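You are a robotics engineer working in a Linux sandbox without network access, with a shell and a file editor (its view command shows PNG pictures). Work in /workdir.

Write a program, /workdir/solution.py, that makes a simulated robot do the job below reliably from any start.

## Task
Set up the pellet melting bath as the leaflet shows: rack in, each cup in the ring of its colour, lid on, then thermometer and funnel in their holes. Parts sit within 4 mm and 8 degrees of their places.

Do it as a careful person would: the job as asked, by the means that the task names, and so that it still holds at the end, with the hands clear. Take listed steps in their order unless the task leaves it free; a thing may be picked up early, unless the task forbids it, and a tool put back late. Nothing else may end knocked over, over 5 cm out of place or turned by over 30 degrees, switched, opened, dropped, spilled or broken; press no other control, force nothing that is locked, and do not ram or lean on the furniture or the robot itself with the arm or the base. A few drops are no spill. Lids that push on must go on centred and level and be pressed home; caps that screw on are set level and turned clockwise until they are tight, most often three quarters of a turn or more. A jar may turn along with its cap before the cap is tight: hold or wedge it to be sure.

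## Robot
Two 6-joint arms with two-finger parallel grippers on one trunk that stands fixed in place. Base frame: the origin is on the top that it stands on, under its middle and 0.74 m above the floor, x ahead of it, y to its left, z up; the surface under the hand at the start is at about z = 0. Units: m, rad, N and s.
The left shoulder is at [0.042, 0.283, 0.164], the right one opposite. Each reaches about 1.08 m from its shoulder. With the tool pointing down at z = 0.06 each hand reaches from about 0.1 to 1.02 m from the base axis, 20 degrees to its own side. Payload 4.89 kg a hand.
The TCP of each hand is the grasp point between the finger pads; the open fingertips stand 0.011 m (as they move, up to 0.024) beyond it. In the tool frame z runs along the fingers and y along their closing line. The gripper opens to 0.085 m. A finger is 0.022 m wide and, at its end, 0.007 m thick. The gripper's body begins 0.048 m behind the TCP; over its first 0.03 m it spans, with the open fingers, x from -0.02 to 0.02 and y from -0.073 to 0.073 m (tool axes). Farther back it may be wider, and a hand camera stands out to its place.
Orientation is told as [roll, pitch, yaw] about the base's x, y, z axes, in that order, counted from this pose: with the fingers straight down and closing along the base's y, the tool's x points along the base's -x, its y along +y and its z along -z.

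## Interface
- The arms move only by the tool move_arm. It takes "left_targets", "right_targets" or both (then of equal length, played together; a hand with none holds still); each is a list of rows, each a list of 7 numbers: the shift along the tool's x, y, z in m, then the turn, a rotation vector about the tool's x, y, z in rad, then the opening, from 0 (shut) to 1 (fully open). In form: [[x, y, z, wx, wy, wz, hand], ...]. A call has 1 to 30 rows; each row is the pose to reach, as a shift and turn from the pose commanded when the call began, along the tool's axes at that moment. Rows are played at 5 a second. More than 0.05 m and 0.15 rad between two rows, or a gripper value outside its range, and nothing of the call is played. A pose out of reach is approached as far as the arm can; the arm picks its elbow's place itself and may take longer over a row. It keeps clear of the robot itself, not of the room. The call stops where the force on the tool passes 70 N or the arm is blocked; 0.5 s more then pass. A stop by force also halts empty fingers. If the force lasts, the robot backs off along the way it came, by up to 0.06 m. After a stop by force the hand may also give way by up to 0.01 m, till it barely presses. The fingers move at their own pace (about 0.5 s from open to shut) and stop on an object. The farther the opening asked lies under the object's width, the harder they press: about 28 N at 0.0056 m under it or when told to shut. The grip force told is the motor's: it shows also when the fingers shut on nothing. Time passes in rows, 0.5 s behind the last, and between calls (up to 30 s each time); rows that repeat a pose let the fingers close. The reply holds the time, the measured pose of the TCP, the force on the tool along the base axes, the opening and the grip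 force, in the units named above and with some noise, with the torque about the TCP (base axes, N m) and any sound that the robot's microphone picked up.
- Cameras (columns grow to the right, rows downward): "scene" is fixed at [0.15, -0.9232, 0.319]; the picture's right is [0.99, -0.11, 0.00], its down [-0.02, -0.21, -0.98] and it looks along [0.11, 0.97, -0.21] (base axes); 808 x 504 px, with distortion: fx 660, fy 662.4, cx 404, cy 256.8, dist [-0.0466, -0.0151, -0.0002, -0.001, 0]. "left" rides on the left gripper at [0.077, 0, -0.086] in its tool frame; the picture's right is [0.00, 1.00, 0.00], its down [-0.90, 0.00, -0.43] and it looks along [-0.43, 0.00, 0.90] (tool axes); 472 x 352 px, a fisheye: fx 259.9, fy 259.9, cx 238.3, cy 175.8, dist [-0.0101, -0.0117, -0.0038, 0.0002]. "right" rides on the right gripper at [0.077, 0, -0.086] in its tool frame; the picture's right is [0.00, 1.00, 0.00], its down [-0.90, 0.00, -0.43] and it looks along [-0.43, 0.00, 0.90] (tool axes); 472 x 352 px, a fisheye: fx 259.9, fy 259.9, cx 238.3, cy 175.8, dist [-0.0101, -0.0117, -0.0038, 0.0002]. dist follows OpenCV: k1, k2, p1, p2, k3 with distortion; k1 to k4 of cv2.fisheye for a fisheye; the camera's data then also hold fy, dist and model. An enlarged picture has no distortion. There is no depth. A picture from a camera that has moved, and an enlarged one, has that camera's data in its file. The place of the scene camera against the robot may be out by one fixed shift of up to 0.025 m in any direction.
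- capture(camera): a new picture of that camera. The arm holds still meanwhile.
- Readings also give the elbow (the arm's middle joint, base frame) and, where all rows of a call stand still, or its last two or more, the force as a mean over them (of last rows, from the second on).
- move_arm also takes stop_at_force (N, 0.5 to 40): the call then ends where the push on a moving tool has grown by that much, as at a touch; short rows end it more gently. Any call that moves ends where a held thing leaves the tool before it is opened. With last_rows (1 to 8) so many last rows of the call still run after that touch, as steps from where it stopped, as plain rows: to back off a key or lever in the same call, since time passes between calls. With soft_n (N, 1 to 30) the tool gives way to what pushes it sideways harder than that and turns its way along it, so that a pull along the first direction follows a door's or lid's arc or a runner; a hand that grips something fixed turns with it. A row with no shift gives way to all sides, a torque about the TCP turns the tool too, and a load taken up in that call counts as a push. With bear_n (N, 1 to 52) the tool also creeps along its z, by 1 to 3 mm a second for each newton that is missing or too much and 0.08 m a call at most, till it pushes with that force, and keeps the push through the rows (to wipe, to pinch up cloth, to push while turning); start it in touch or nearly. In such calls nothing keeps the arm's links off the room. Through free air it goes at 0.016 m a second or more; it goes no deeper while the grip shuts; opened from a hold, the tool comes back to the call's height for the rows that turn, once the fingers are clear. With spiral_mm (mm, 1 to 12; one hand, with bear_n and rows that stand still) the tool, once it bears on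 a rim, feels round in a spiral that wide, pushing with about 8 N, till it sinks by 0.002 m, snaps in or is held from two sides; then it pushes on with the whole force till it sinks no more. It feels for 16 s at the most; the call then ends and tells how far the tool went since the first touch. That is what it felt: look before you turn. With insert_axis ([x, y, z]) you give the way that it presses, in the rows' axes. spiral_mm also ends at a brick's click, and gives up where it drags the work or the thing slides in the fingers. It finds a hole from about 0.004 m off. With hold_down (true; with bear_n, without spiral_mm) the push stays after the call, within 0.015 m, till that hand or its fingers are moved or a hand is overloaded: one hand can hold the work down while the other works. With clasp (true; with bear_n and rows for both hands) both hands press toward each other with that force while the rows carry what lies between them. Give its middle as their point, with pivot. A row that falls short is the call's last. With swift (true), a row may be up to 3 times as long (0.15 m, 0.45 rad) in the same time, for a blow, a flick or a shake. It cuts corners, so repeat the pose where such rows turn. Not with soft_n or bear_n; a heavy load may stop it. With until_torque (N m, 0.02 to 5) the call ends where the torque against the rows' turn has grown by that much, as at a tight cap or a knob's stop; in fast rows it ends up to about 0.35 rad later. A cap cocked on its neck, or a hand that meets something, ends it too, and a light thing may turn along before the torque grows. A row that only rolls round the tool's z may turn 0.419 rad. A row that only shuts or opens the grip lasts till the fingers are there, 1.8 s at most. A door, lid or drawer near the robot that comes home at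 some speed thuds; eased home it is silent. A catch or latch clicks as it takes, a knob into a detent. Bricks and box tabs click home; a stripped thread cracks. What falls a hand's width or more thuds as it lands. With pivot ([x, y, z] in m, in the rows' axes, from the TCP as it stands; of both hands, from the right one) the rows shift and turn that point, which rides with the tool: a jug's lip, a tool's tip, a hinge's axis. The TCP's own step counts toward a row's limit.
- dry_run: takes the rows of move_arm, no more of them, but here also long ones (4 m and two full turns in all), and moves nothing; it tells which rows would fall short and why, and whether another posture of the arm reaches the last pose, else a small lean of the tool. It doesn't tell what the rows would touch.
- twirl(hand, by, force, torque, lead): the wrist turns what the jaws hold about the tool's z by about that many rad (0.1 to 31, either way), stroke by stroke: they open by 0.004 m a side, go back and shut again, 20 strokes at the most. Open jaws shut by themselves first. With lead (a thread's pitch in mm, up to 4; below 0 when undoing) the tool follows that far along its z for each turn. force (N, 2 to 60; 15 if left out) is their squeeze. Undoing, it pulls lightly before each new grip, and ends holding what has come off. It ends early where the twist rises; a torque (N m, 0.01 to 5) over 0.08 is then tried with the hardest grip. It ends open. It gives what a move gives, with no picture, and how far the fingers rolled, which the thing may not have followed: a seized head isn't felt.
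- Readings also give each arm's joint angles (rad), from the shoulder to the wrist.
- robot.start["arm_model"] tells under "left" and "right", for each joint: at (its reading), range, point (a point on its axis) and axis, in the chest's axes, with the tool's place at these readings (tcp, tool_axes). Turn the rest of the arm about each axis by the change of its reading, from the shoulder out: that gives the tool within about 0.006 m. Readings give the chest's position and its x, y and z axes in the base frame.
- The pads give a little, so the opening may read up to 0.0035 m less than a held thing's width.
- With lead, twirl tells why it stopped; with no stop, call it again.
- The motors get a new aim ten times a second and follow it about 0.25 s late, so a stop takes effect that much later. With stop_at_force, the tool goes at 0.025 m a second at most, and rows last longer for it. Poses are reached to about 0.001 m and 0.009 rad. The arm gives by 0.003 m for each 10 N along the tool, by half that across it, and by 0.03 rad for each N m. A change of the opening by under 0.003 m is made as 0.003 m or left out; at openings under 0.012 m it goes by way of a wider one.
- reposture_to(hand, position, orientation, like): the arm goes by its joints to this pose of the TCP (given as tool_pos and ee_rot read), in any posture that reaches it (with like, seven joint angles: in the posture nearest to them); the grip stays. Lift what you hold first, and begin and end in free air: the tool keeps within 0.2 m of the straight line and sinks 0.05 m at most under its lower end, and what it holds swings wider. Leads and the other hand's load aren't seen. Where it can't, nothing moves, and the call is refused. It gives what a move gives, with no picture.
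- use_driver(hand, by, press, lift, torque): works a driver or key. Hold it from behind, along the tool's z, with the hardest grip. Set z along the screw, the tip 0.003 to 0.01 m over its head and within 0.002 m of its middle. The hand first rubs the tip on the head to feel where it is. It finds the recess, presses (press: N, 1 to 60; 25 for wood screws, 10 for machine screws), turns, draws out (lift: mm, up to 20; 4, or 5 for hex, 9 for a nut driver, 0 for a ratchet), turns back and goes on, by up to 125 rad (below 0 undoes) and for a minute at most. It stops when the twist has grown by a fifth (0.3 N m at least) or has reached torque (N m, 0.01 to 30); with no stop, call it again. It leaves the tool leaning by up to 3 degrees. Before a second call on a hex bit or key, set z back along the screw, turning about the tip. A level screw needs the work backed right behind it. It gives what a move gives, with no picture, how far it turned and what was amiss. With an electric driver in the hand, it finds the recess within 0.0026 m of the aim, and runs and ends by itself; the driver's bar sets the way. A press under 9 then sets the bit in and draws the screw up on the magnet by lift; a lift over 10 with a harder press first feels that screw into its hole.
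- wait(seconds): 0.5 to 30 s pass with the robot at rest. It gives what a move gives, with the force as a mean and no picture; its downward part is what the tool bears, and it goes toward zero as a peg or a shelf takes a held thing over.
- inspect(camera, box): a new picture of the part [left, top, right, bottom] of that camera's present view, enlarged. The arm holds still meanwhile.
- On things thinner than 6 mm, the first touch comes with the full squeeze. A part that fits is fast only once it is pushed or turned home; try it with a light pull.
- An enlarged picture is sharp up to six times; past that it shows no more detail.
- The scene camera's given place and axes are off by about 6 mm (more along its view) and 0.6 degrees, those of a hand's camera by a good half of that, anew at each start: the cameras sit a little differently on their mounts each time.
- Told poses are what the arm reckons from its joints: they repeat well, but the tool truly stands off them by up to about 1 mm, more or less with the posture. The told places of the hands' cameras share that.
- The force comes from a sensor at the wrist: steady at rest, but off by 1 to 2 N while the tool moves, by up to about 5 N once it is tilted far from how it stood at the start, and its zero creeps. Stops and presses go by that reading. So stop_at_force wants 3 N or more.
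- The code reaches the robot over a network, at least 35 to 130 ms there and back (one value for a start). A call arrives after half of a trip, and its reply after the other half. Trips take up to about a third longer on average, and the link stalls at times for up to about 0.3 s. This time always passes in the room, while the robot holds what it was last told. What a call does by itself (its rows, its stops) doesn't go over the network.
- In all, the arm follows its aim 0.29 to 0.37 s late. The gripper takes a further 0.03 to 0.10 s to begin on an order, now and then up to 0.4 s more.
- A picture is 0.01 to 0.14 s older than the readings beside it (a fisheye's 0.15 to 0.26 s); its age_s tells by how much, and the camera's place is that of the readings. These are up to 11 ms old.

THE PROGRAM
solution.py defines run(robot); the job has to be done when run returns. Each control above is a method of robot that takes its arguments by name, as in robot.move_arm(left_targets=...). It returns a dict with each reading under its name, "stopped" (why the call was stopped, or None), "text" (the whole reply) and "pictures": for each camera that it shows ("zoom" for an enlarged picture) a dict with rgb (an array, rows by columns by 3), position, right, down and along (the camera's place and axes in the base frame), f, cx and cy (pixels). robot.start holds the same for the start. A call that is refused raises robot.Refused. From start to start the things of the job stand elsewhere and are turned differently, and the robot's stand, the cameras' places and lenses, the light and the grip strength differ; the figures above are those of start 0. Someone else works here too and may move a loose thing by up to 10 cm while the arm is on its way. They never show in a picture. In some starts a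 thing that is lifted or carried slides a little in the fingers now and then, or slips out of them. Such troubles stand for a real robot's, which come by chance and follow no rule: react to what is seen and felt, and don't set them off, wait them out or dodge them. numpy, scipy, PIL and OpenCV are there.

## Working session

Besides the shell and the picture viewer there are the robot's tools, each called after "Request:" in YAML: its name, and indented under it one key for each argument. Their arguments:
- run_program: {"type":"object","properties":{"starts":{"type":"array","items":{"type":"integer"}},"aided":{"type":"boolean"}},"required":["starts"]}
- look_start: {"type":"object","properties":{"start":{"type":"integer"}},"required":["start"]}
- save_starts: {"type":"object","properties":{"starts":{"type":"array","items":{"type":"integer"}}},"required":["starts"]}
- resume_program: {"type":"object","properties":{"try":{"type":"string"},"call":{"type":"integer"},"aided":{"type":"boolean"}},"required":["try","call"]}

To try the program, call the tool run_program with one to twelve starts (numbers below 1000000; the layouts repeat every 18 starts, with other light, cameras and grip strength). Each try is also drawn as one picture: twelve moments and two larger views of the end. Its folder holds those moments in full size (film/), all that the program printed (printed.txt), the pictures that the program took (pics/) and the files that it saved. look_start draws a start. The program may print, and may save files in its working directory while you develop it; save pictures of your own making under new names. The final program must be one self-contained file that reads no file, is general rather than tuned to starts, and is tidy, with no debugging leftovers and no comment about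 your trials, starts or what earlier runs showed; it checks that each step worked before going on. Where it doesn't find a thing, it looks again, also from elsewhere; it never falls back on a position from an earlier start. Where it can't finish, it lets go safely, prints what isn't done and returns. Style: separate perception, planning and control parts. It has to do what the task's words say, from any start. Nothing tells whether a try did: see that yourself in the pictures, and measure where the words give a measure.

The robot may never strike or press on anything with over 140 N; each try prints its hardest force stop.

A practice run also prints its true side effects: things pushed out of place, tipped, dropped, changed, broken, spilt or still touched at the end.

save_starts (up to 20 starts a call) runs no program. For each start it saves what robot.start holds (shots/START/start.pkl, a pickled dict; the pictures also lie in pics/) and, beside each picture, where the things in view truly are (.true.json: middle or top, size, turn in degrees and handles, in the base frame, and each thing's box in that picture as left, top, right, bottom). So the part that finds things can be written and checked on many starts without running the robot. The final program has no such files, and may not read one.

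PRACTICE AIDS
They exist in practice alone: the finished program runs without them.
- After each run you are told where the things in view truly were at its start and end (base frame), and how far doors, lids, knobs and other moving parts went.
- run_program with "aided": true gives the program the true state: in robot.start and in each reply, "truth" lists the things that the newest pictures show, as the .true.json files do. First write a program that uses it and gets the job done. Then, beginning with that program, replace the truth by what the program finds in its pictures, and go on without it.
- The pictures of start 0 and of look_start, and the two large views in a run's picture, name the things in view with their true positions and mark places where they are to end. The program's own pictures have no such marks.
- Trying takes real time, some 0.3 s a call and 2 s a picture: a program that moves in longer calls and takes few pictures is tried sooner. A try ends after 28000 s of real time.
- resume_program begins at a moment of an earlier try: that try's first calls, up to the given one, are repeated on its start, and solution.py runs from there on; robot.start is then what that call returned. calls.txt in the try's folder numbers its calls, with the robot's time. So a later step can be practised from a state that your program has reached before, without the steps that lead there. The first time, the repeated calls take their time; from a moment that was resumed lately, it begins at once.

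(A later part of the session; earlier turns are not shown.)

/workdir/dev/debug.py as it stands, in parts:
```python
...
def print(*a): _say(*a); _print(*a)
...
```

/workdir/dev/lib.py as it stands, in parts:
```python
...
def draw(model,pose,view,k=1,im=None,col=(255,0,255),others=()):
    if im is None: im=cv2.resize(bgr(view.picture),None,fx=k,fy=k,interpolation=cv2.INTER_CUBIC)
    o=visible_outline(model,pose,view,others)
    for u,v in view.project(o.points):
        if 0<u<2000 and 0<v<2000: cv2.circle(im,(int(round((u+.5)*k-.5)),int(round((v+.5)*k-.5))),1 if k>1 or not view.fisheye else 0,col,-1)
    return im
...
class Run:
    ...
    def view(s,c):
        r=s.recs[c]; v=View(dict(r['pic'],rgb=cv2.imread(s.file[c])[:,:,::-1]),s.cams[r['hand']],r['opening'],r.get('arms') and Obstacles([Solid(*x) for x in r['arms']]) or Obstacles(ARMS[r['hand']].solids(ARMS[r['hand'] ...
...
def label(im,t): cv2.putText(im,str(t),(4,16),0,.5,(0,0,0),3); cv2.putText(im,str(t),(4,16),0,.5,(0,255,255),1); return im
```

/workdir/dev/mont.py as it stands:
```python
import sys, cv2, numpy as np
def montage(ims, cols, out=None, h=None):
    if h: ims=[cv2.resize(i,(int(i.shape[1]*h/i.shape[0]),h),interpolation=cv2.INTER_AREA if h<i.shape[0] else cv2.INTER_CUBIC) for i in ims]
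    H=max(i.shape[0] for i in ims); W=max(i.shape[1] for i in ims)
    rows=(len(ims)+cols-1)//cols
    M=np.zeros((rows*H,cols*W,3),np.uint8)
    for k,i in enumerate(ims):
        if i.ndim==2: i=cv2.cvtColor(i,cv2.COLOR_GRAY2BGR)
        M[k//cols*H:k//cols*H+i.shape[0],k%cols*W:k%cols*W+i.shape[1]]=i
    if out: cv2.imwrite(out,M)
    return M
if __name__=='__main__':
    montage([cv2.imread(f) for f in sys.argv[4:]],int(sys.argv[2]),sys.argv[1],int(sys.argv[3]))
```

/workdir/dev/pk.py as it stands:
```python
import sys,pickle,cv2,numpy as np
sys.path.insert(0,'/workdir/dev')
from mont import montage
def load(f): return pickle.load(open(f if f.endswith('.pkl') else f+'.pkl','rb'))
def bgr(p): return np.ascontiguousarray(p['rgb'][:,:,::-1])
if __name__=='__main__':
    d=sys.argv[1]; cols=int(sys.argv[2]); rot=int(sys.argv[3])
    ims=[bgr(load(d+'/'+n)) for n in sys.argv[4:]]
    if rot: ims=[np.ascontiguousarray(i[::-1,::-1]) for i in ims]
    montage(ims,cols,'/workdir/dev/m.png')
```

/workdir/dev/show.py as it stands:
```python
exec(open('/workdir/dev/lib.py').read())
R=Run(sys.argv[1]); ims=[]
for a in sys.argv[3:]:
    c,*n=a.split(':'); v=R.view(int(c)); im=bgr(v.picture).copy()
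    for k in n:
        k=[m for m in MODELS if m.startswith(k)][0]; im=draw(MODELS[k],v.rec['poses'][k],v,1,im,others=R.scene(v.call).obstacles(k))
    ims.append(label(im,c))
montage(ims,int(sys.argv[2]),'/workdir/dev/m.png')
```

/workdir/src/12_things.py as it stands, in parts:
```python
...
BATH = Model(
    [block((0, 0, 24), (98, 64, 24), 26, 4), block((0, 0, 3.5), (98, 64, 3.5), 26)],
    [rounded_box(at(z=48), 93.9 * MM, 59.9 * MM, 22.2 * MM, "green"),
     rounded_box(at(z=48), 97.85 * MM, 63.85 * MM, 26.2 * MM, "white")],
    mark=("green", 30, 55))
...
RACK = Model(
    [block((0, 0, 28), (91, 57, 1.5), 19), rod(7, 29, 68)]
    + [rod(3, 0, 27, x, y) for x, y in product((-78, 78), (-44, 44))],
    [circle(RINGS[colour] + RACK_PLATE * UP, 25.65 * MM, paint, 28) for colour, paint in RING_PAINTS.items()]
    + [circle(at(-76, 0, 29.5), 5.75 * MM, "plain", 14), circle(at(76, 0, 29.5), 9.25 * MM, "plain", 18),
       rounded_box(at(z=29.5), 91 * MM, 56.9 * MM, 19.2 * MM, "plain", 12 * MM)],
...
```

```bash
cd /workdir; grep -c "head pan" runs/01[02]*/log.txt; python - <<'E'
import pickle,glob
for k in range(36):
    s=pickle.load(open(f'shots/{k}/start.pkl','rb')); 
    print(k,[x for x in s if not x.startswith(('left','right')) and x not in('time_s','text','pictures','arm_model','chest axes','chest position')],list(s['pictures']),s['chest position'],s['arm_model']['left']['point'][0], end=' | ' if k%2==0 else '\n')
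E
grep -v "head pan" runs/012_start8/log.txt | sed -n '18,200p' | cut -c1-150 | head -70
```

```text
runs/010_start0/log.txt:0
runs/010_start10/log.txt:0
runs/010_start11/log.txt:0
runs/010_start7/log.txt:0
runs/012_start1/log.txt:0
runs/012_start12/log.txt:0
runs/012_start13/log.txt:0
runs/012_start14/log.txt:0
runs/012_start16/log.txt:0
runs/012_start2/log.txt:0
runs/012_start22/log.txt:0
runs/012_start3/log.txt:0
runs/012_start5/log.txt:0
runs/012_start6/log.txt:0
runs/012_start8/log.txt:208
runs/012_start9/log.txt:0
0 ['stopped'] ['scene', 'right', 'left'] [-0.0001, 0.0001, 0.1641] [0.06, 0.42, 0.0] | 1 ['stopped'] ['scene', 'right', 'left'] [0.0001, -0.0001, 0.164] [0.06, 0.42, 0.0]
2 ['stopped'] ['scene', 'right', 'left'] [-0.0001, 0.0001, 0.164] [0.06, 0.42, 0.0] | 3 ['stopped'] ['scene', 'right', 'left'] [-0.0, 0.0001, 0.1641] [0.06, 0.42, 0.0]
4 ['stopped'] ['scene', 'right', 'left'] [-0.0001, -0.0001, 0.1639] [0.06, 0.42, 0.0] | 5 ['stopped'] ['scene', 'right', 'left'] [0.0, -0.0, 0.1639] [0.06, 0.42, 0.0]
6 ['stopped'] ['scene', 'right', 'left'] [0.0001, -0.0, 0.1641] [0.06, 0.42, 0.0] | 7 ['stopped'] ['scene', 'right', 'left'] [-0.0001, 0.0, 0.1641] [0.06, 0.42, 0.0]
8 ['stopped', 'head pan, tilt'] ['scene', 'right', 'left'] [-0.0001, 0.0001, 0.1641] [0.06, 0.42, 0.0] | 9 ['stopped'] ['scene', 'right', 'left'] [0.0001, -0.0002, 0.1639] [0.06, 0.42, 0.0]
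10 ['stopped'] ['scene', 'right', 'left'] [-0.0, 0.0, 0.1639] [0.06, 0.42, 0.0] | 11 ['stopped'] ['scene', 'right', 'left'] [-0.0001, -0.0002, 0.164] [0.06, 0.42, 0.0]
12 ['stopped'] ['scene', 'right', 'left'] [0.0001, 0.0, 0.164] [0.06, 0.42, 0.0] | 13 ['stopped'] ['scene', 'right', 'left'] [-0.0, 0.0001, 0.1642] [0.06, 0.42, 0.0]
14 ['stopped'] ['scene', 'right', 'left'] [0.0001, -0.0, 0.164] [0.06, 0.42, 0.0] | 15 ['stopped'] ['scene', 'right', 'left'] [-0.0001, -0.0001, 0.1642] [0.06, 0.42, 0.0]
16 ['stopped'] ['scene', 'right', 'left'] [-0.0, -0.0, 0.1638] [0.06, 0.42, 0.0] | 17 ['stopped'] ['scene', 'right', 'left'] [0.0001, -0.0001, 0.164] [0.06, 0.42, 0.0]
18 ['stopped'] ['scene', 'right', 'left'] [-0.0, -0.0002, 0.164] [0.06, 0.42, 0.0] | 19 ['stopped'] ['scene', 'right', 'left'] [0.0002, 0.0, 0.1642] [0.06, 0.42, 0.0]
20 ['stopped'] ['scene', 'right', 'left'] [-0.0002, -0.0001, 0.1638] [0.06, 0.42, 0.0] | 21 ['stopped'] ['scene', 'right', 'left'] [0.0001, -0.0001, 0.1639] [0.06, 0.42, 0.0]
22 ['stopped'] ['scene', 'right', 'left'] [0.0, 0.0, 0.1639] [0.06, 0.42, 0.0] | 23 ['stopped'] ['scene', 'right', 'left'] [-0.0001, 0.0001, 0.1641] [0.06, 0.42, 0.0]
24 ['stopped'] ['scene', 'right', 'left'] [0.0001, -0.0001, 0.1638] [0.06, 0.42, 0.0] | 25 ['stopped'] ['scene', 'right', 'left'] [-0.0003, -0.0001, 0.164] [0.06, 0.42, 0.0]
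26 ['stopped'] ['scene', 'right', 'left'] [0.0, -0.0003, 0.164] [0.06, 0.42, 0.0] | 27 ['stopped'] ['scene', 'right', 'left'] [0.0001, -0.0, 0.164] [0.06, 0.42, 0.0]
28 ['stopped'] ['scene', 'right', 'left'] [-0.0002, 0.0, 0.164] [0.06, 0.42, 0.0] | 29 ['stopped'] ['scene', 'right', 'left'] [-0.0001, -0.0, 0.1641] [0.06, 0.42, 0.0]
30 ['stopped'] ['scene', 'right', 'left'] [0.0002, 0.0, 0.1641] [0.06, 0.42, 0.0] | 31 ['stopped'] ['scene', 'right', 'left'] [-0.0001, 0.0, 0.164] [0.06, 0.42, 0.0]
32 ['stopped'] ['scene', 'right', 'left'] [-0.0001, -0.0001, 0.1639] [0.06, 0.42, 0.0] | 33 ['stopped'] ['scene', 'right', 'left'] [-0.0, 0.0, 0.1639] [0.06, 0.42, 0.0]
34 ['stopped'] ['scene', 'right', 'left'] [0.0001, 0.0001, 0.1641] [0.06, 0.42, 0.0] | 35 ['stopped', 'head pan, tilt'] ['scene', 'right', 'left'] [-0.0001, -0.0001, 0.1639] [0.06, 0.42, 0.0]
[41|19|149]  search white cup [0.68] err=[-0.5 -0.1  0. ] tilt 0.2/0
[41|20|149]  found white cup [ 154.5 -337.1    9. ] err=[-0.5 -0.1 -0. ] tilt 0.0/0
[41|21|151] PLAN rack right final w=14 lean=0 open=36 cost=0.36 (0.18,0.02)
[44|21|166]  track rack True 0.79 err=[ 0.4 -0.5 -1.7] tilt 3.6/3 dyaw -0.1
[47|21|170]  track rack True 0.76 err=[ 0.3 -0.4 -1.4] tilt 3.6/3 dyaw -0.0
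[52|21|182]  held rack 0.68 change [ 0.6 -0.3  0.1] [ 0.  -0.2  0. ] err=[ 1.1 -0.9 -1.6] tilt 3.6/3 dyaw -0.1
[54|21|189]  held rack 0.69 change [-0.  -0.5 -0.1] [-0.   0.  -0.1] err=[-0.  -0.7 -1. ] tilt 0.3/0 dyaw -0.4
[54|21|189]  track bath True 0.94 err=[-0.1 -0.8 -1.3] tilt 0.2/0 dyaw -0.1
[56|22|194]  held rack 0.70 change [ 0.  -0.  -0.2] [ 0.  -0.   0.1] err=[-0.7 -1.6 -0.7] tilt 0.2/0 dyaw 0.1
[58|22|204]  lower: 5.8 mm left [-0.1, -0.2, -0.3] True
[62|22|211]  track rack True 0.49 err=[ 2.6 -0.9 -5.9] tilt 0.2/8 dyaw -0.2
[62|22|211]  judge rack True [2.7 0. ]
[63|23|213] PLAN yellow cup right final w=38 lean=0 open=60 cost=0.10 (0.00,0.01)
[65|23|218]  track yellow cup True 0.66 err=[ 0.3 -0.4 -0.5] tilt 0.0/0
[68|23|222]  track yellow cup True 0.63 err=[ 0.4 -0.5 -0.7] tilt 0.0/0
[73|23|235]  held yellow cup 0.53 change [ 0.6 -0.4 -0.1] [ 0.1  0.1 -0. ] err=[-0.3 -0.5 -0.4] tilt 0.2/0
[75|23|241]  held yellow cup 0.54 change [-0.  -0.5 -0. ] [ 0.2 -0.   0. ] err=[ 0.  -1.4 -0.5] tilt 0.2/0
[76|24|242]  track rack True 0.49 err=[ 2.1 -0.3 -5. ] tilt 0.2/8 dyaw -0.1
[78|24|247]  held yellow cup 0.54 change [-0.4  0.4 -0.4] [ 0.  -0.1 -0. ] err=[-0.  -1.3 -1. ] tilt 0.5/0
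[80|24|260]  lower: 3.1 mm left [-0.9, -1.0, 0.4] True
[84|24|266]  track yellow cup True 0.67 err=[ 0.4 -1.5 -0.5] tilt 0.1/0
[84|24|266]  judge yellow cup True [0.9 0. ]
[85|24|268] PLAN black cup left final w=38 lean=0 open=60 cost=0.37 (0.23,0.11)
[88|25|277]  track black cup True 0.79 err=[-0.9  0.1  0.5] tilt 0.0/0
[91|25|280]  track black cup True 0.77 err=[-1.4  0.   0.9] tilt 0.1/0
[96|25|295]  held black cup 0.89 change [ 0.4 -1.1  0.2] [-0.1 -0.1 -0. ] err=[-1.7 -0.4  0.9] tilt 0.1/0
[98|25|300]  held black cup 0.80 change [-0.   0.  -0.1] [ 0.   0.1 -0. ] err=[-2.2 -0.1  0.6] tilt 0.4/0
[99|25|301]  track rack False 0.27 err=[ 2.1 -0.3 -5. ] tilt 0.2/8 dyaw -0.1
[99|25|301] Setback: the rack isn't where it was
[102|26|314]  held black cup 0.81 change [-0.3 -0.1  2.6] [ 0.  0. -0.] err=[-0.9 -1.7  0.4] tilt 0.3/0
[104|26|319]  held black cup 0.73 change [-0.5  0.  -0.1] [ 0. -0.  0.] err=[-1.5 -1.   0.2] tilt 0.5/1
[106|26|326]  lower: 1.1 mm left [-0.1, 0.9, 0.6] True
[110|26|331]  track black cup True 0.73 err=[-1.6 -1.2  0.3] tilt 0.1/0
[125|28|355] PLAN black cup left final w=38 lean=0 open=60 cost=0.23 (0.01,0.11)
[127|28|359]  track black cup True 0.76 err=[-1.  -1.5  0.4] tilt 0.1/0
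[130|28|363]  track black cup True 0.76 err=[-1.3 -1.3  0.7] tilt 0.1/0
[135|28|374]  held black cup 0.88 change [-0.5 -0.7  0.1] [-0.   0.2  0. ] err=[-0.9 -1.2 -0.1] tilt 0.3/0
[137|29|383]  held black cup 0.77 change [-0.   0.5 -0.3] [ 0.1  0.  -0. ] err=[-1.3 -0.2  1. ] tilt 0.5/1
[138|29|384]  track rack False 0.31 err=[ 2.1 -0.3 -5. ] tilt 0.2/8 dyaw -0.1
[138|29|384] Setback: the rack isn't where it was
[141|29|395]  held black cup 0.81 change [-0.1 -0.4  0.1] [ 0.  -0.1  0. ] err=[-1.7 -1.   0.1] tilt 0.3/0
[143|29|400]  held black cup 0.70 change [0.3 0.1 0.1] [ 0. -0.  0.] err=[-1.2 -1.3  0.9] tilt 0.4/0
[145|29|407]  lower: 0.7 mm left [-0.4, 0.5, 0.6] True
[149|29|412]  track black cup True 0.74 err=[-1.1 -1.5  0.3] tilt 0.1/0
[164|31|434] PLAN black cup left final w=38 lean=0 open=60 cost=0.23 (0.01,0.11)
[166|32|439]  track black cup True 0.77 err=[-0.7 -1.6  0.2] tilt 0.1/0
[169|32|442]  track black cup True 0.74 err=[-0.8 -1.7  0.5] tilt 0.1/0
[174|32|453]  held black cup 0.85 change [-0.6 -1.1  0. ] [-0.1  0.7  0. ] err=[-0.6 -1.2 -0.1] tilt 0.8/0
[176|32|460]  held black cup 0.80 change [ 0.3  0.5 -0.5] [-0.1 -0.3  0. ] err=[-1.3 -0.7  0.8] tilt 0.3/1
[177|32|461]  track rack False 0.30 err=[ 2.1 -0.3 -5. ] tilt 0.2/8 dyaw -0.1
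[177|32|461] Setback: the rack isn't where it was
[180|33|472]  held black cup 0.82 change [ 0.3 -0.2  0.5] [ 0.  -0.1  0. ] err=[-1.5 -1.1  0.7] tilt 0.3/0
[182|33|478]  held black cup 0.71 change [-0.3 -0.2 -0.2] [-0. -0.  0.] err=[-0.7 -1.   0.7] tilt 0.3/0
[184|33|483]  lower: 0.9 mm left [-1.0, 1.0, 1.1] True
[188|33|488]  track black cup True 0.74 err=[-0.8 -1.   0.3] tilt 0.1/0
[203|35|511] PLAN black cup left final w=38 lean=0 open=60 cost=0.23 (0.01,0.11)
[205|35|515]  track black cup True 0.78 err=[-0.7 -0.9  0.4] tilt 0.1/0
[208|36|518]  track black cup True 0.76 err=[-0.8 -1.2  0.7] tilt 0.1/0
[213|36|531]  held black cup 0.81 change [-0.4 -1.5  0.1] [-0.1  0.1  0. ] err=[-0.9 -1.7  0. ] tilt 0.8/0
[215|36|540]  held black cup 0.81 change [ 0.2  0.1 -0.1] [-0.1  0.   0. ] err=[-1.8 -0.3  0.7] tilt 0.1/0
[216|36|541]  track rack False 0.27 err=[ 2.1 -0.3 -5. ] tilt 0.2/8 dyaw -0.1
[216|36|541] Setback: the rack isn't where it was
[219|36|553]  held black cup 0.76 change [ 0.   0.  -0.4] [ 0.1 -0.3  0. ] err=[-1.6 -1.1  0.8] tilt 0.6/1
[221|37|558]  held black cup 0.69 change [0.1 0.2 0.1] [-0.1 -0.1  0. ] err=[-0.9 -1.7  0.3] tilt 0.3/0
[223|37|564]  lower: 1.0 mm left [0.0, 0.0, 0.9] True
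[227|37|569]  track black cup True 0.74 err=[-0.6 -0.8  0.3] tilt 0.1/0
[242|39|591] PLAN black cup left final w=38 lean=0 open=60 cost=0.23 (0.01,0.11)
[244|39|595]  track black cup True 0.77 err=[-0.3 -1.   0.5] tilt 0.1/0
[247|39|598]  track black cup True 0.76 err=[-0.5 -1.2  0.5] tilt 0.1/0
[252|39|609]  held black cup 0.88 change [-0.  -1.1 -0. ] [-0.1 -0.   0. ] err=[-0.5 -1.4  0.2] tilt 0.5/0
```

View /workdir/runs/012_start8/film.png

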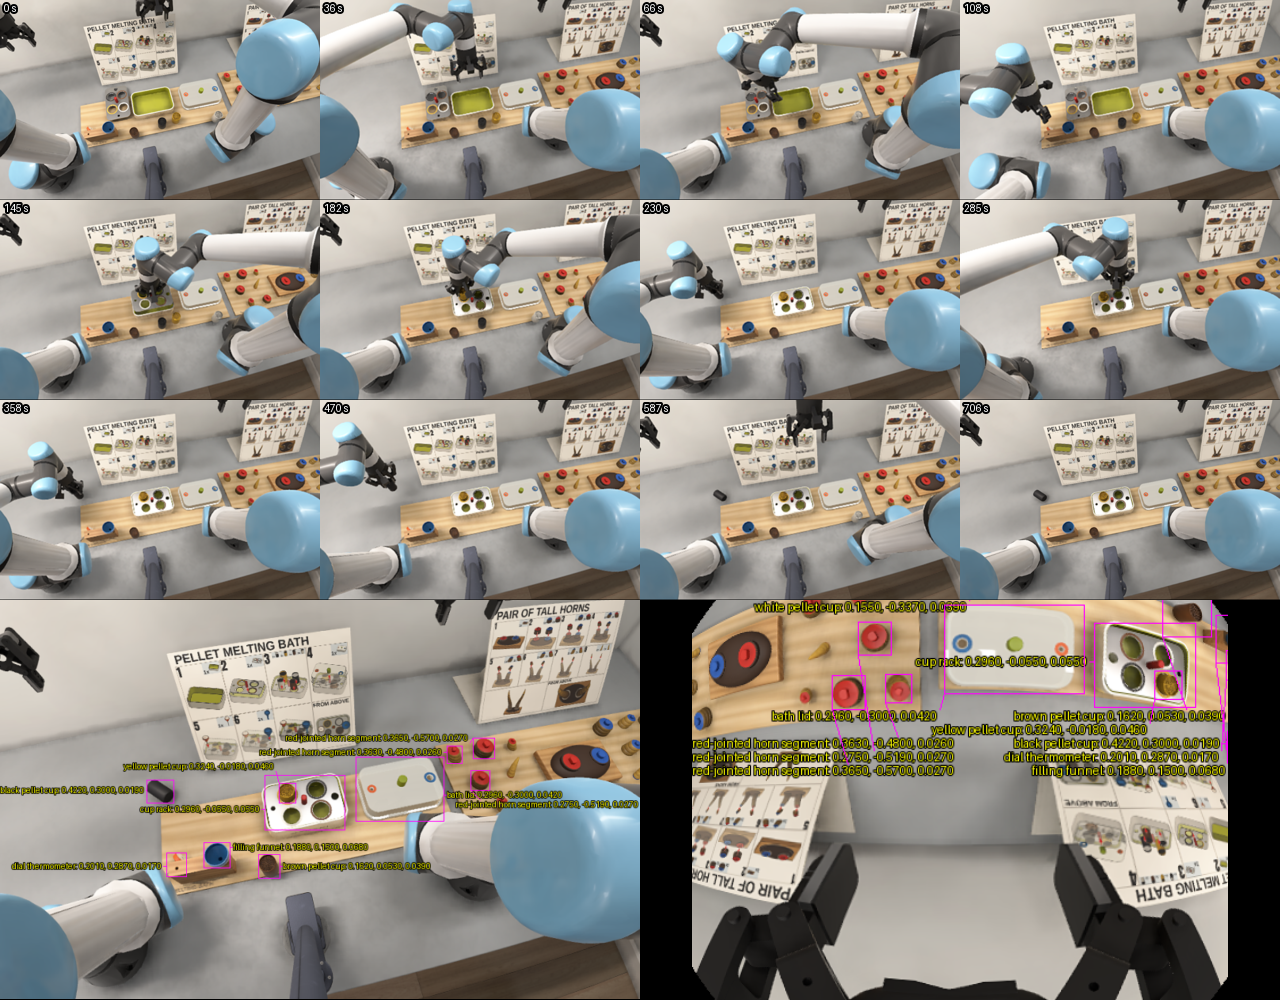

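```bash
cd /workdir; export OMP_NUM_THREADS=1 OPENBLAS_NUM_THREADS=1; awk '$1>=53 && $1<=61' runs/012_start8/moves.txt | cut -c1-160; awk '$1>=253 && $1<=292' runs/012_start8/moves.txt | cut -c1-175;  grep -v "head pan" runs/012_start8/log.txt | sed -n '88,100p' | cut -c1-150; python dev/show.py 012_start8 3 54:rack:bath 56:rack:bath 61:rack:bath 62:rack:bath 76:rack:bath 99:rack:bath
```

```text
53 right rows=20 g=6.0 {} -> [0.3404, -0.0547, 0.1821] [-0.004, 0.003, -0.007] w=0.0139 gf=17.1 F=[0.2, -0.5, -1.8] None 
55 right rows=10 g=6.0 {} -> [0.2967, -0.0546, 0.1292] [-0.003, 0.002, 0.004] w=0.0139 gf=17.1 F=[-0.3, -0.5, -1.3] None 
57 right rows=6 g=6.0 {} -> [0.2968, -0.0545, 0.1298] [-0.003, 0.002, -0.005] w=0.0139 gf=17.0 F=[-0.4, -0.3, -1.3] None 
58 right rows=22 g=6.0 {'stop_at_force': 6} -> [0.2956, -0.0549, 0.0864] [0.0, 0.002, -0.005] w=0.0139 gf=17.7 F=[-0.1, -0.2, -0.3] stopped in row 20 (right han
59 right rows=2 g=24.0 {} -> [0.2965, -0.0552, 0.0869] [0.0, 0.002, -0.005] w=0.0244 gf=0.1 F=[-0.5, -0.4, 0.2] None 
60 right rows=9 g=24.0 {} -> [0.2965, -0.0551, 0.1572] [0.0, 0.002, -0.005] w=0.0244 gf=0.1 F=[-0.4, -0.4, -0.6] None 
61 right rows=2 g=85.0 {} -> [0.2965, -0.0551, 0.1571] [0.0, 0.002, -0.005] w=0.0851 gf=0.0 F=[-0.4, -0.6, -0.5] None 
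253 left rows=22 g=30.0 {} -> [0.4336, 0.1776, 0.1658] [0.004, 0.0, 0.225] w=0.03 gf=0.0 F=[-0.4, 0.8, 0.5] stopped in row 7 (left hand): the held thing left the tool; the com
254 left rows=14 g=30.0 {} -> [0.4104, 0.3798, 0.4203] [0.005, 0.002, 0.002] w=0.03 gf=0.1 F=[-0.5, 0.4, -0.2] None 
255 right rows=8 g=85.0 {} -> [0.3499, -0.4001, 0.37] [-0.002, 0.262, -0.003] w=0.0848 gf=0.1 F=[0.5, -1.1, -0.4] None 
258 right rows=12 g=85.0 {} -> [0.3496, -0.1398, 0.3707] [0.002, 0.258, 0.0] w=0.0848 gf=0.1 F=[0.7, -0.9, -0.8] None 
261 right rows=12 g=85.0 {} -> [0.4107, -0.3796, 0.4198] [0.0, 0.009, 0.007] w=0.0848 gf=0.1 F=[0.6, -0.5, -0.2] None 
262 left rows=13 g=85.0 {} -> [0.349, 0.0804, 0.3712] [-0.005, 0.258, -0.002] w=0.0851 gf=0.0 F=[0.1, 0.5, 0.1] None 
265 left rows=12 g=85.0 {} -> [0.3504, 0.3394, 0.3696] [0.001, 0.264, -0.003] w=0.0851 gf=0.1 F=[-0.1, -0.1, 0.1] None 
268 left rows=11 g=85.0 {} -> [0.3027, 0.2429, 0.1964] [-0.004, -0.262, 0.007] w=0.0851 gf=0.0 F=[-0.6, 0.1, 0.7] None 
270 left rows=13 g=85.0 {} -> [0.447, 0.2417, 0.1722] [0.005, 0.612, -0.002] w=0.0851 gf=0.0 F=[-0.9, -0.3, -0.2] None 
272 left rows=14 g=60.0 {} -> [0.3083, 0.2455, 0.1149] [0.002, -0.267, -0.084] w=0.0604 gf=0.1 F=[-1.5, 0.3, 0.0] None 
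275 left rows=8 g=60.0 {} -> [0.3184, 0.2445, 0.0741] [0.0, -0.276, -0.083] w=0.0604 gf=0.1 F=[-1.3, 0.6, -0.4] None 
277 left rows=6 g=60.0 {} -> [0.3205, 0.2442, 0.07] [-0.007, -0.266, -0.091] w=0.0604 gf=0.2 F=[-1.3, -0.4, 0.6] None 
278 left rows=7 g=60.0 {'stop_at_force': 6} -> [0.3278, 0.2445, 0.041] [0.002, -0.265, -0.092] w=0.0604 gf=0.0 F=[-0.5, 0.9, 0.0] None 
279 left rows=2 g=30.0 {} -> [0.3278, 0.2445, 0.0412] [0.002, -0.267, -0.083] w=0.0376 gf=26.5 F=[-1.0, 0.9, 0.1] None 
280 left rows=13 g=30.0 {} -> [0.3285, 0.2438, 0.126] [0.002, -0.267, -0.093] w=0.0376 gf=26.0 F=[-1.4, 0.4, -0.4] None 
282 left rows=27 g=30.0 {} -> [0.4373, 0.3154, 0.1258] [-0.038, -0.305, -2.344] w=0.0376 gf=25.9 F=[0.2, -0.3, -1.0] None 
284 left rows=10 g=30.0 {} -> [0.436, 0.3147, 0.0459] [-0.033, -0.302, -2.347] w=0.0376 gf=26.1 F=[0.2, -0.7, -0.3] None 
286 left rows=6 g=30.0 {} -> [0.4372, 0.3156, 0.0451] [-0.035, -0.314, -2.346] w=0.0376 gf=25.9 F=[-0.3, -0.6, -0.5] None 
287 left rows=12 g=30.0 {'stop_at_force': 6} -> [0.4377, 0.3155, 0.0313] [-0.035, -0.319, -2.346] w=0.0376 gf=25.7 F=[0.0, 0.1, 0.5] stopped in row 9 (left hand): the force on
288 left rows=2 g=48.0 {} -> [0.4373, 0.3152, 0.0313] [-0.035, -0.319, -2.346] w=0.0488 gf=0.0 F=[0.3, -0.3, -0.4] None 
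289 left rows=10 g=48.0 {} -> [0.4579, 0.3319, 0.1161] [-0.035, -0.319, -2.348] w=0.0488 gf=0.0 F=[-0.3, -0.1, -0.3] None 
290 left rows=2 g=85.0 {} -> [0.4579, 0.3319, 0.116] [-0.035, -0.319, -2.348] w=0.0851 gf=0.0 F=[-0.3, -0.3, -0.4] None 
[253|39|611]    stopped: stopped in row 7 (left hand): the held thing left the tool; the commanded pose is now the measured one
[253|39|611] Setback: the left arm didn't get through: stopped in row 7 (left hand): the held thing left the tool; the commanded pose is now the measu
[267|42|633]  search black cup [0.82, 0.24, 0.24, 0.1] err=[-0.7 -0.6  1.9] tilt 89.4/90
[271|43|641]  study black cup True err=[-0.  -0.8 -0.1] tilt 90.4/90
[271|43|641]  found black cup [379.8 239.6  28.2] err=[-0.  -0.8 -0.1] tilt 90.4/90
[271|44|643] PLAN black cup left stage [398.8 278.8  18.6] w=38 lean=-75 open=60 cost=4.24 (0.20,0.66)
[273|45|647]  track black cup True 0.75 err=[-0.4 -1.   0.2] tilt 90.7/90
[276|45|650]  track black cup True 0.66 err=[-0.6 -1.   0.5] tilt 90.2/90
[281|45|663]  held black cup 0.63 change [-0.1 -0.   0.8] [-0.   2.3 -0.3] err=[-0.6 -0.9 -0.6] tilt 87.9/87
[283|45|673]  held black cup 0.83 change [-0.4 -0.  -0.3] [0.  0.2 0. ] err=[-1.7  0.1  0.5] tilt 89.9/89
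[285|45|678]  held black cup 0.73 change [ 0.1  0.  -0.4] [-0.1  0.1 -0. ] err=[-0.7 -0.4  0.9] tilt 89.6/89
[287|45|684]  lower: 0.8 mm left [0.0, 0.1, 0.5] True
[291|45|689]  track black cup True 0.72 err=[-0.5 -0.8  0.8] tilt 90.7/90Traceback (most recent call last):
  File "/workdir/dev/show.py", line 4, in <module>
    c,*n=a.split(':'); v=R.view(int(c)); im=bgr(v.picture).copy()
                         ~~~~~~^^^^^^^^
  File "<string>", line 31, in view
KeyError: 61
```

View /workdir/dev/m.png

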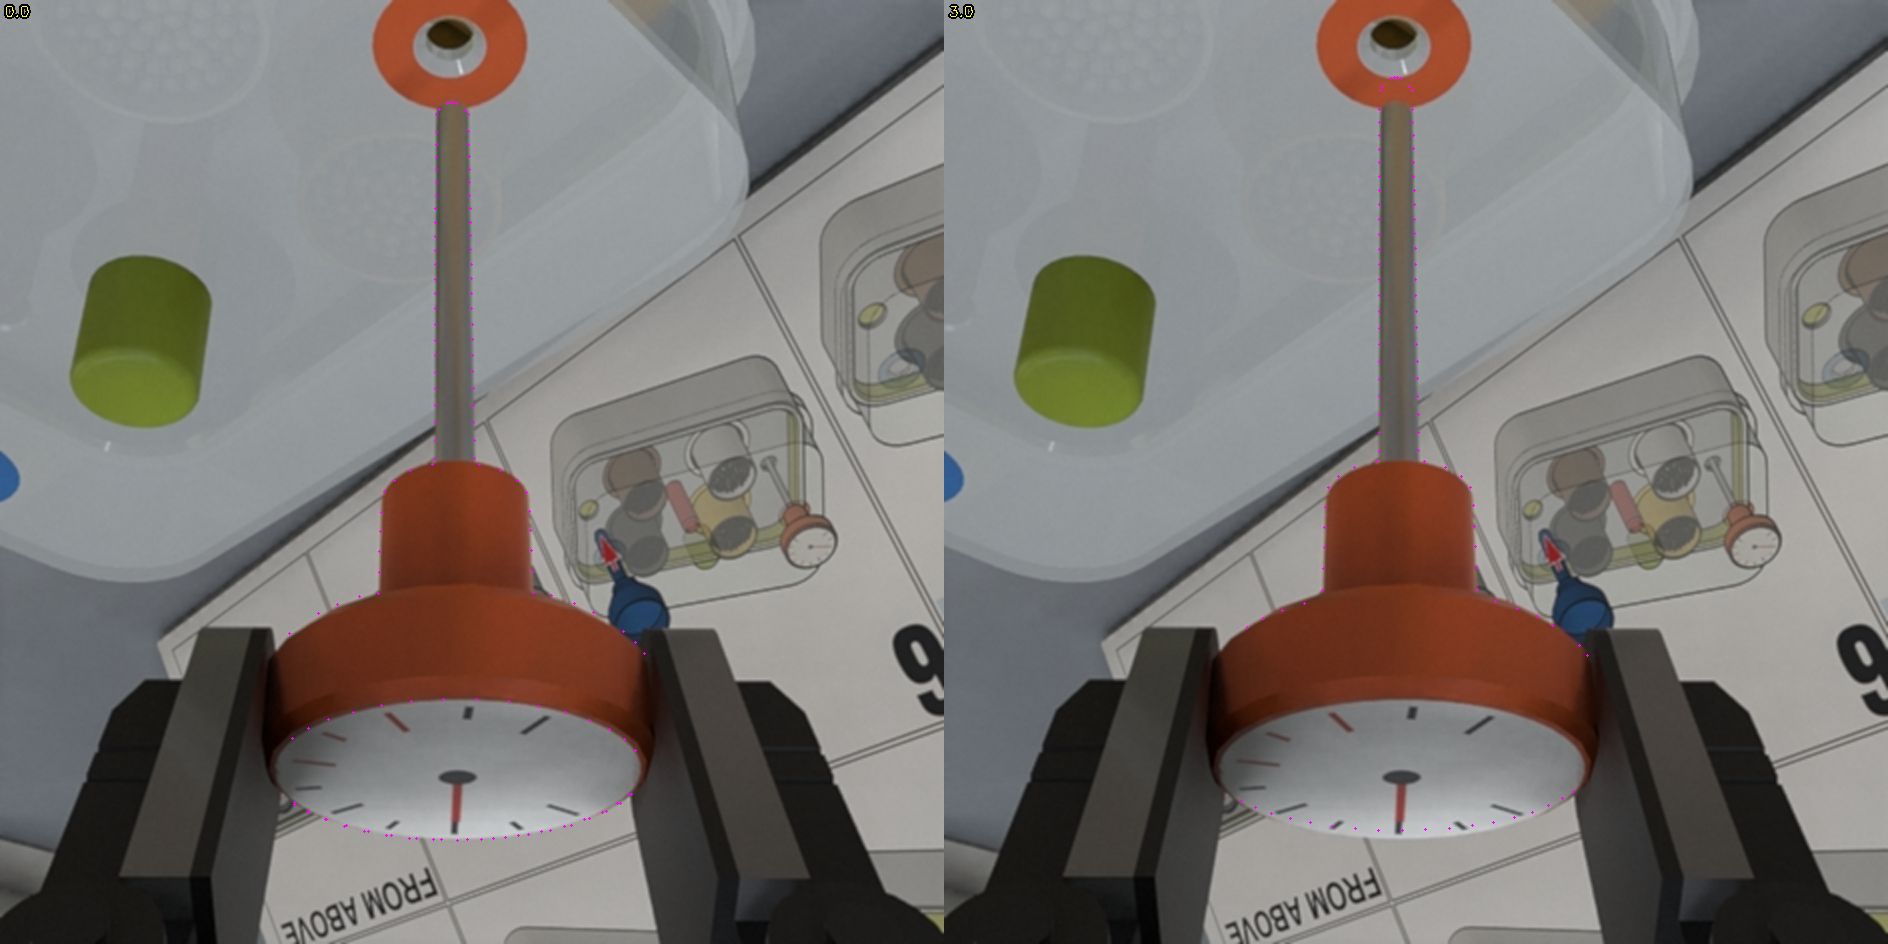

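```bash
cd /workdir; export OMP_NUM_THREADS=1 OPENBLAS_NUM_THREADS=1; grep -v "head pan" runs/012_start8/log.txt | sed -n '101,103p' | cut -c1-150; awk '$1>=293 && $1<=314' runs/012_start8/moves.txt | cut -c1-190; python - <<'E'
exec(open('/workdir/dev/lib.py').read())
R=Run('012_start8'); ims=[]
for c in (54,56,62,76):
    v=R.view(c); print(c,v.rec['truth']['cup rack'],v.rec['truth']['melting bath']['centre'])
    im=draw(RACK,v.rec['poses']['rack'],v,1.6); ims.append(label(draw(BATH,v.rec['poses']['bath'],v,1.6,im,(0,0,255)),c)[:560])
montage(ims,2,'/workdir/dev/m.png')
E
```

```text
[292|46|690] PLAN black cup left final w=38 lean=30 open=60 cost=2.73 (1.23,1.02)
[294|46|696]    stopped: stopped in row 11 (left hand): the arm was blocked (hand on something outside); the commanded pose is now the measured one
[294|46|696] Setback: the left arm didn't get through: stopped in row 11 (left hand): the arm was blocked (hand on something outside); the commanded p
293 left rows=20 g=60.0 {} -> [0.4908, 0.3624, 0.1016] [-0.686, 0.054, -0.82] w=0.0604 gf=0.1 F=[-0.8, 0.0, -1.0] None 
294 left rows=20 g=60.0 {} -> [0.5042, 0.3784, 0.0966] [-0.698, 0.56, -0.288] w=0.0604 gf=0.0 F=[-1.2, -0.1, -1.8] stopped in row 11 (left hand): the arm was blocked (hand on something outsi
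295 left rows=18 g=60.0 {'stop_at_force': 20} -> [0.4901, 0.3773, 0.0989] [-0.707, 0.567, -0.295] w=0.0604 gf=0.0 F=[-0.8, -0.8, -1.5] stopped in row 3 (left hand): the arm was blocked (hand
296 left rows=14 g=60.0 {} -> [0.4105, 0.3803, 0.4203] [-0.005, 0.0, -0.002] w=0.0604 gf=0.1 F=[0.3, 0.0, 0.5] None 
297 right rows=8 g=85.0 {} -> [0.3501, -0.3997, 0.3698] [-0.003, 0.26, -0.004] w=0.0848 gf=0.1 F=[0.9, -1.0, -0.4] None 
300 right rows=12 g=85.0 {} -> [0.3488, -0.1405, 0.3706] [0.002, 0.262, 0.002] w=0.0848 gf=0.1 F=[0.5, -1.4, -0.5] None 
303 right rows=12 g=85.0 {} -> [0.4103, -0.38, 0.4198] [0.0, -0.002, 0.001] w=0.0848 gf=0.2 F=[0.1, -0.7, -0.2] None 
304 left rows=13 g=85.0 {} -> [0.3499, 0.0797, 0.3681] [0.004, 0.264, 0.005] w=0.0851 gf=0.1 F=[0.4, 0.8, 0.9] None 
307 left rows=12 g=85.0 {} -> [0.3508, 0.3401, 0.3705] [0.002, 0.26, -0.003] w=0.0851 gf=0.1 F=[-0.3, 0.0, -0.7] None 
310 left rows=16 g=60.0 {} -> [0.4847, 0.3816, 0.1794] [-0.112, 0.843, 0.494] w=0.0604 gf=0.1 F=[-1.0, -0.4, -1.9] stopped in row 12 (left hand): the arm was blocked; the commanded pose is n
311 left rows=15 g=60.0 {} -> [0.41, 0.3803, 0.4195] [0.002, -0.004, -0.005] w=0.0604 gf=0.1 F=[-0.2, -0.1, 0.2] None 
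312 right rows=8 g=85.0 {} -> [0.3504, -0.3999, 0.3706] [0.004, 0.262, 0.003] w=0.0848 gf=0.0 F=[1.0, -1.1, -0.9] None 
54 {'name': 'cup rack', 'centre': [0.34, -0.055, 0.151], 'size': [0.182, 0.114, 0.068], 'yaw': -90.0, 'tilt': 0, 'foot_top_z': [0.116, 0.186]} [0.296, -0.055, 0.033]
56 {'name': 'cup rack', 'centre': [0.297, -0.054, 0.098], 'size': [0.182, 0.114, 0.068], 'yaw': -90.0, 'tilt': 0, 'foot_top_z': [0.064, 0.133]} [0.296, -0.055, 0.033]
62 {'name': 'cup rack', 'centre': [0.296, -0.055, 0.055], 'size': [0.182, 0.114, 0.068], 'yaw': -90.0, 'tilt': 8, 'foot_top_z': [0.014, 0.097]} [0.296, -0.055, 0.033]
76 {'name': 'cup rack', 'centre': [0.296, -0.055, 0.055], 'size': [0.182, 0.114, 0.068], 'yaw': -90.0, 'tilt': 8, 'foot_top_z': [0.014, 0.097]} [0.296, -0.055, 0.033]
```

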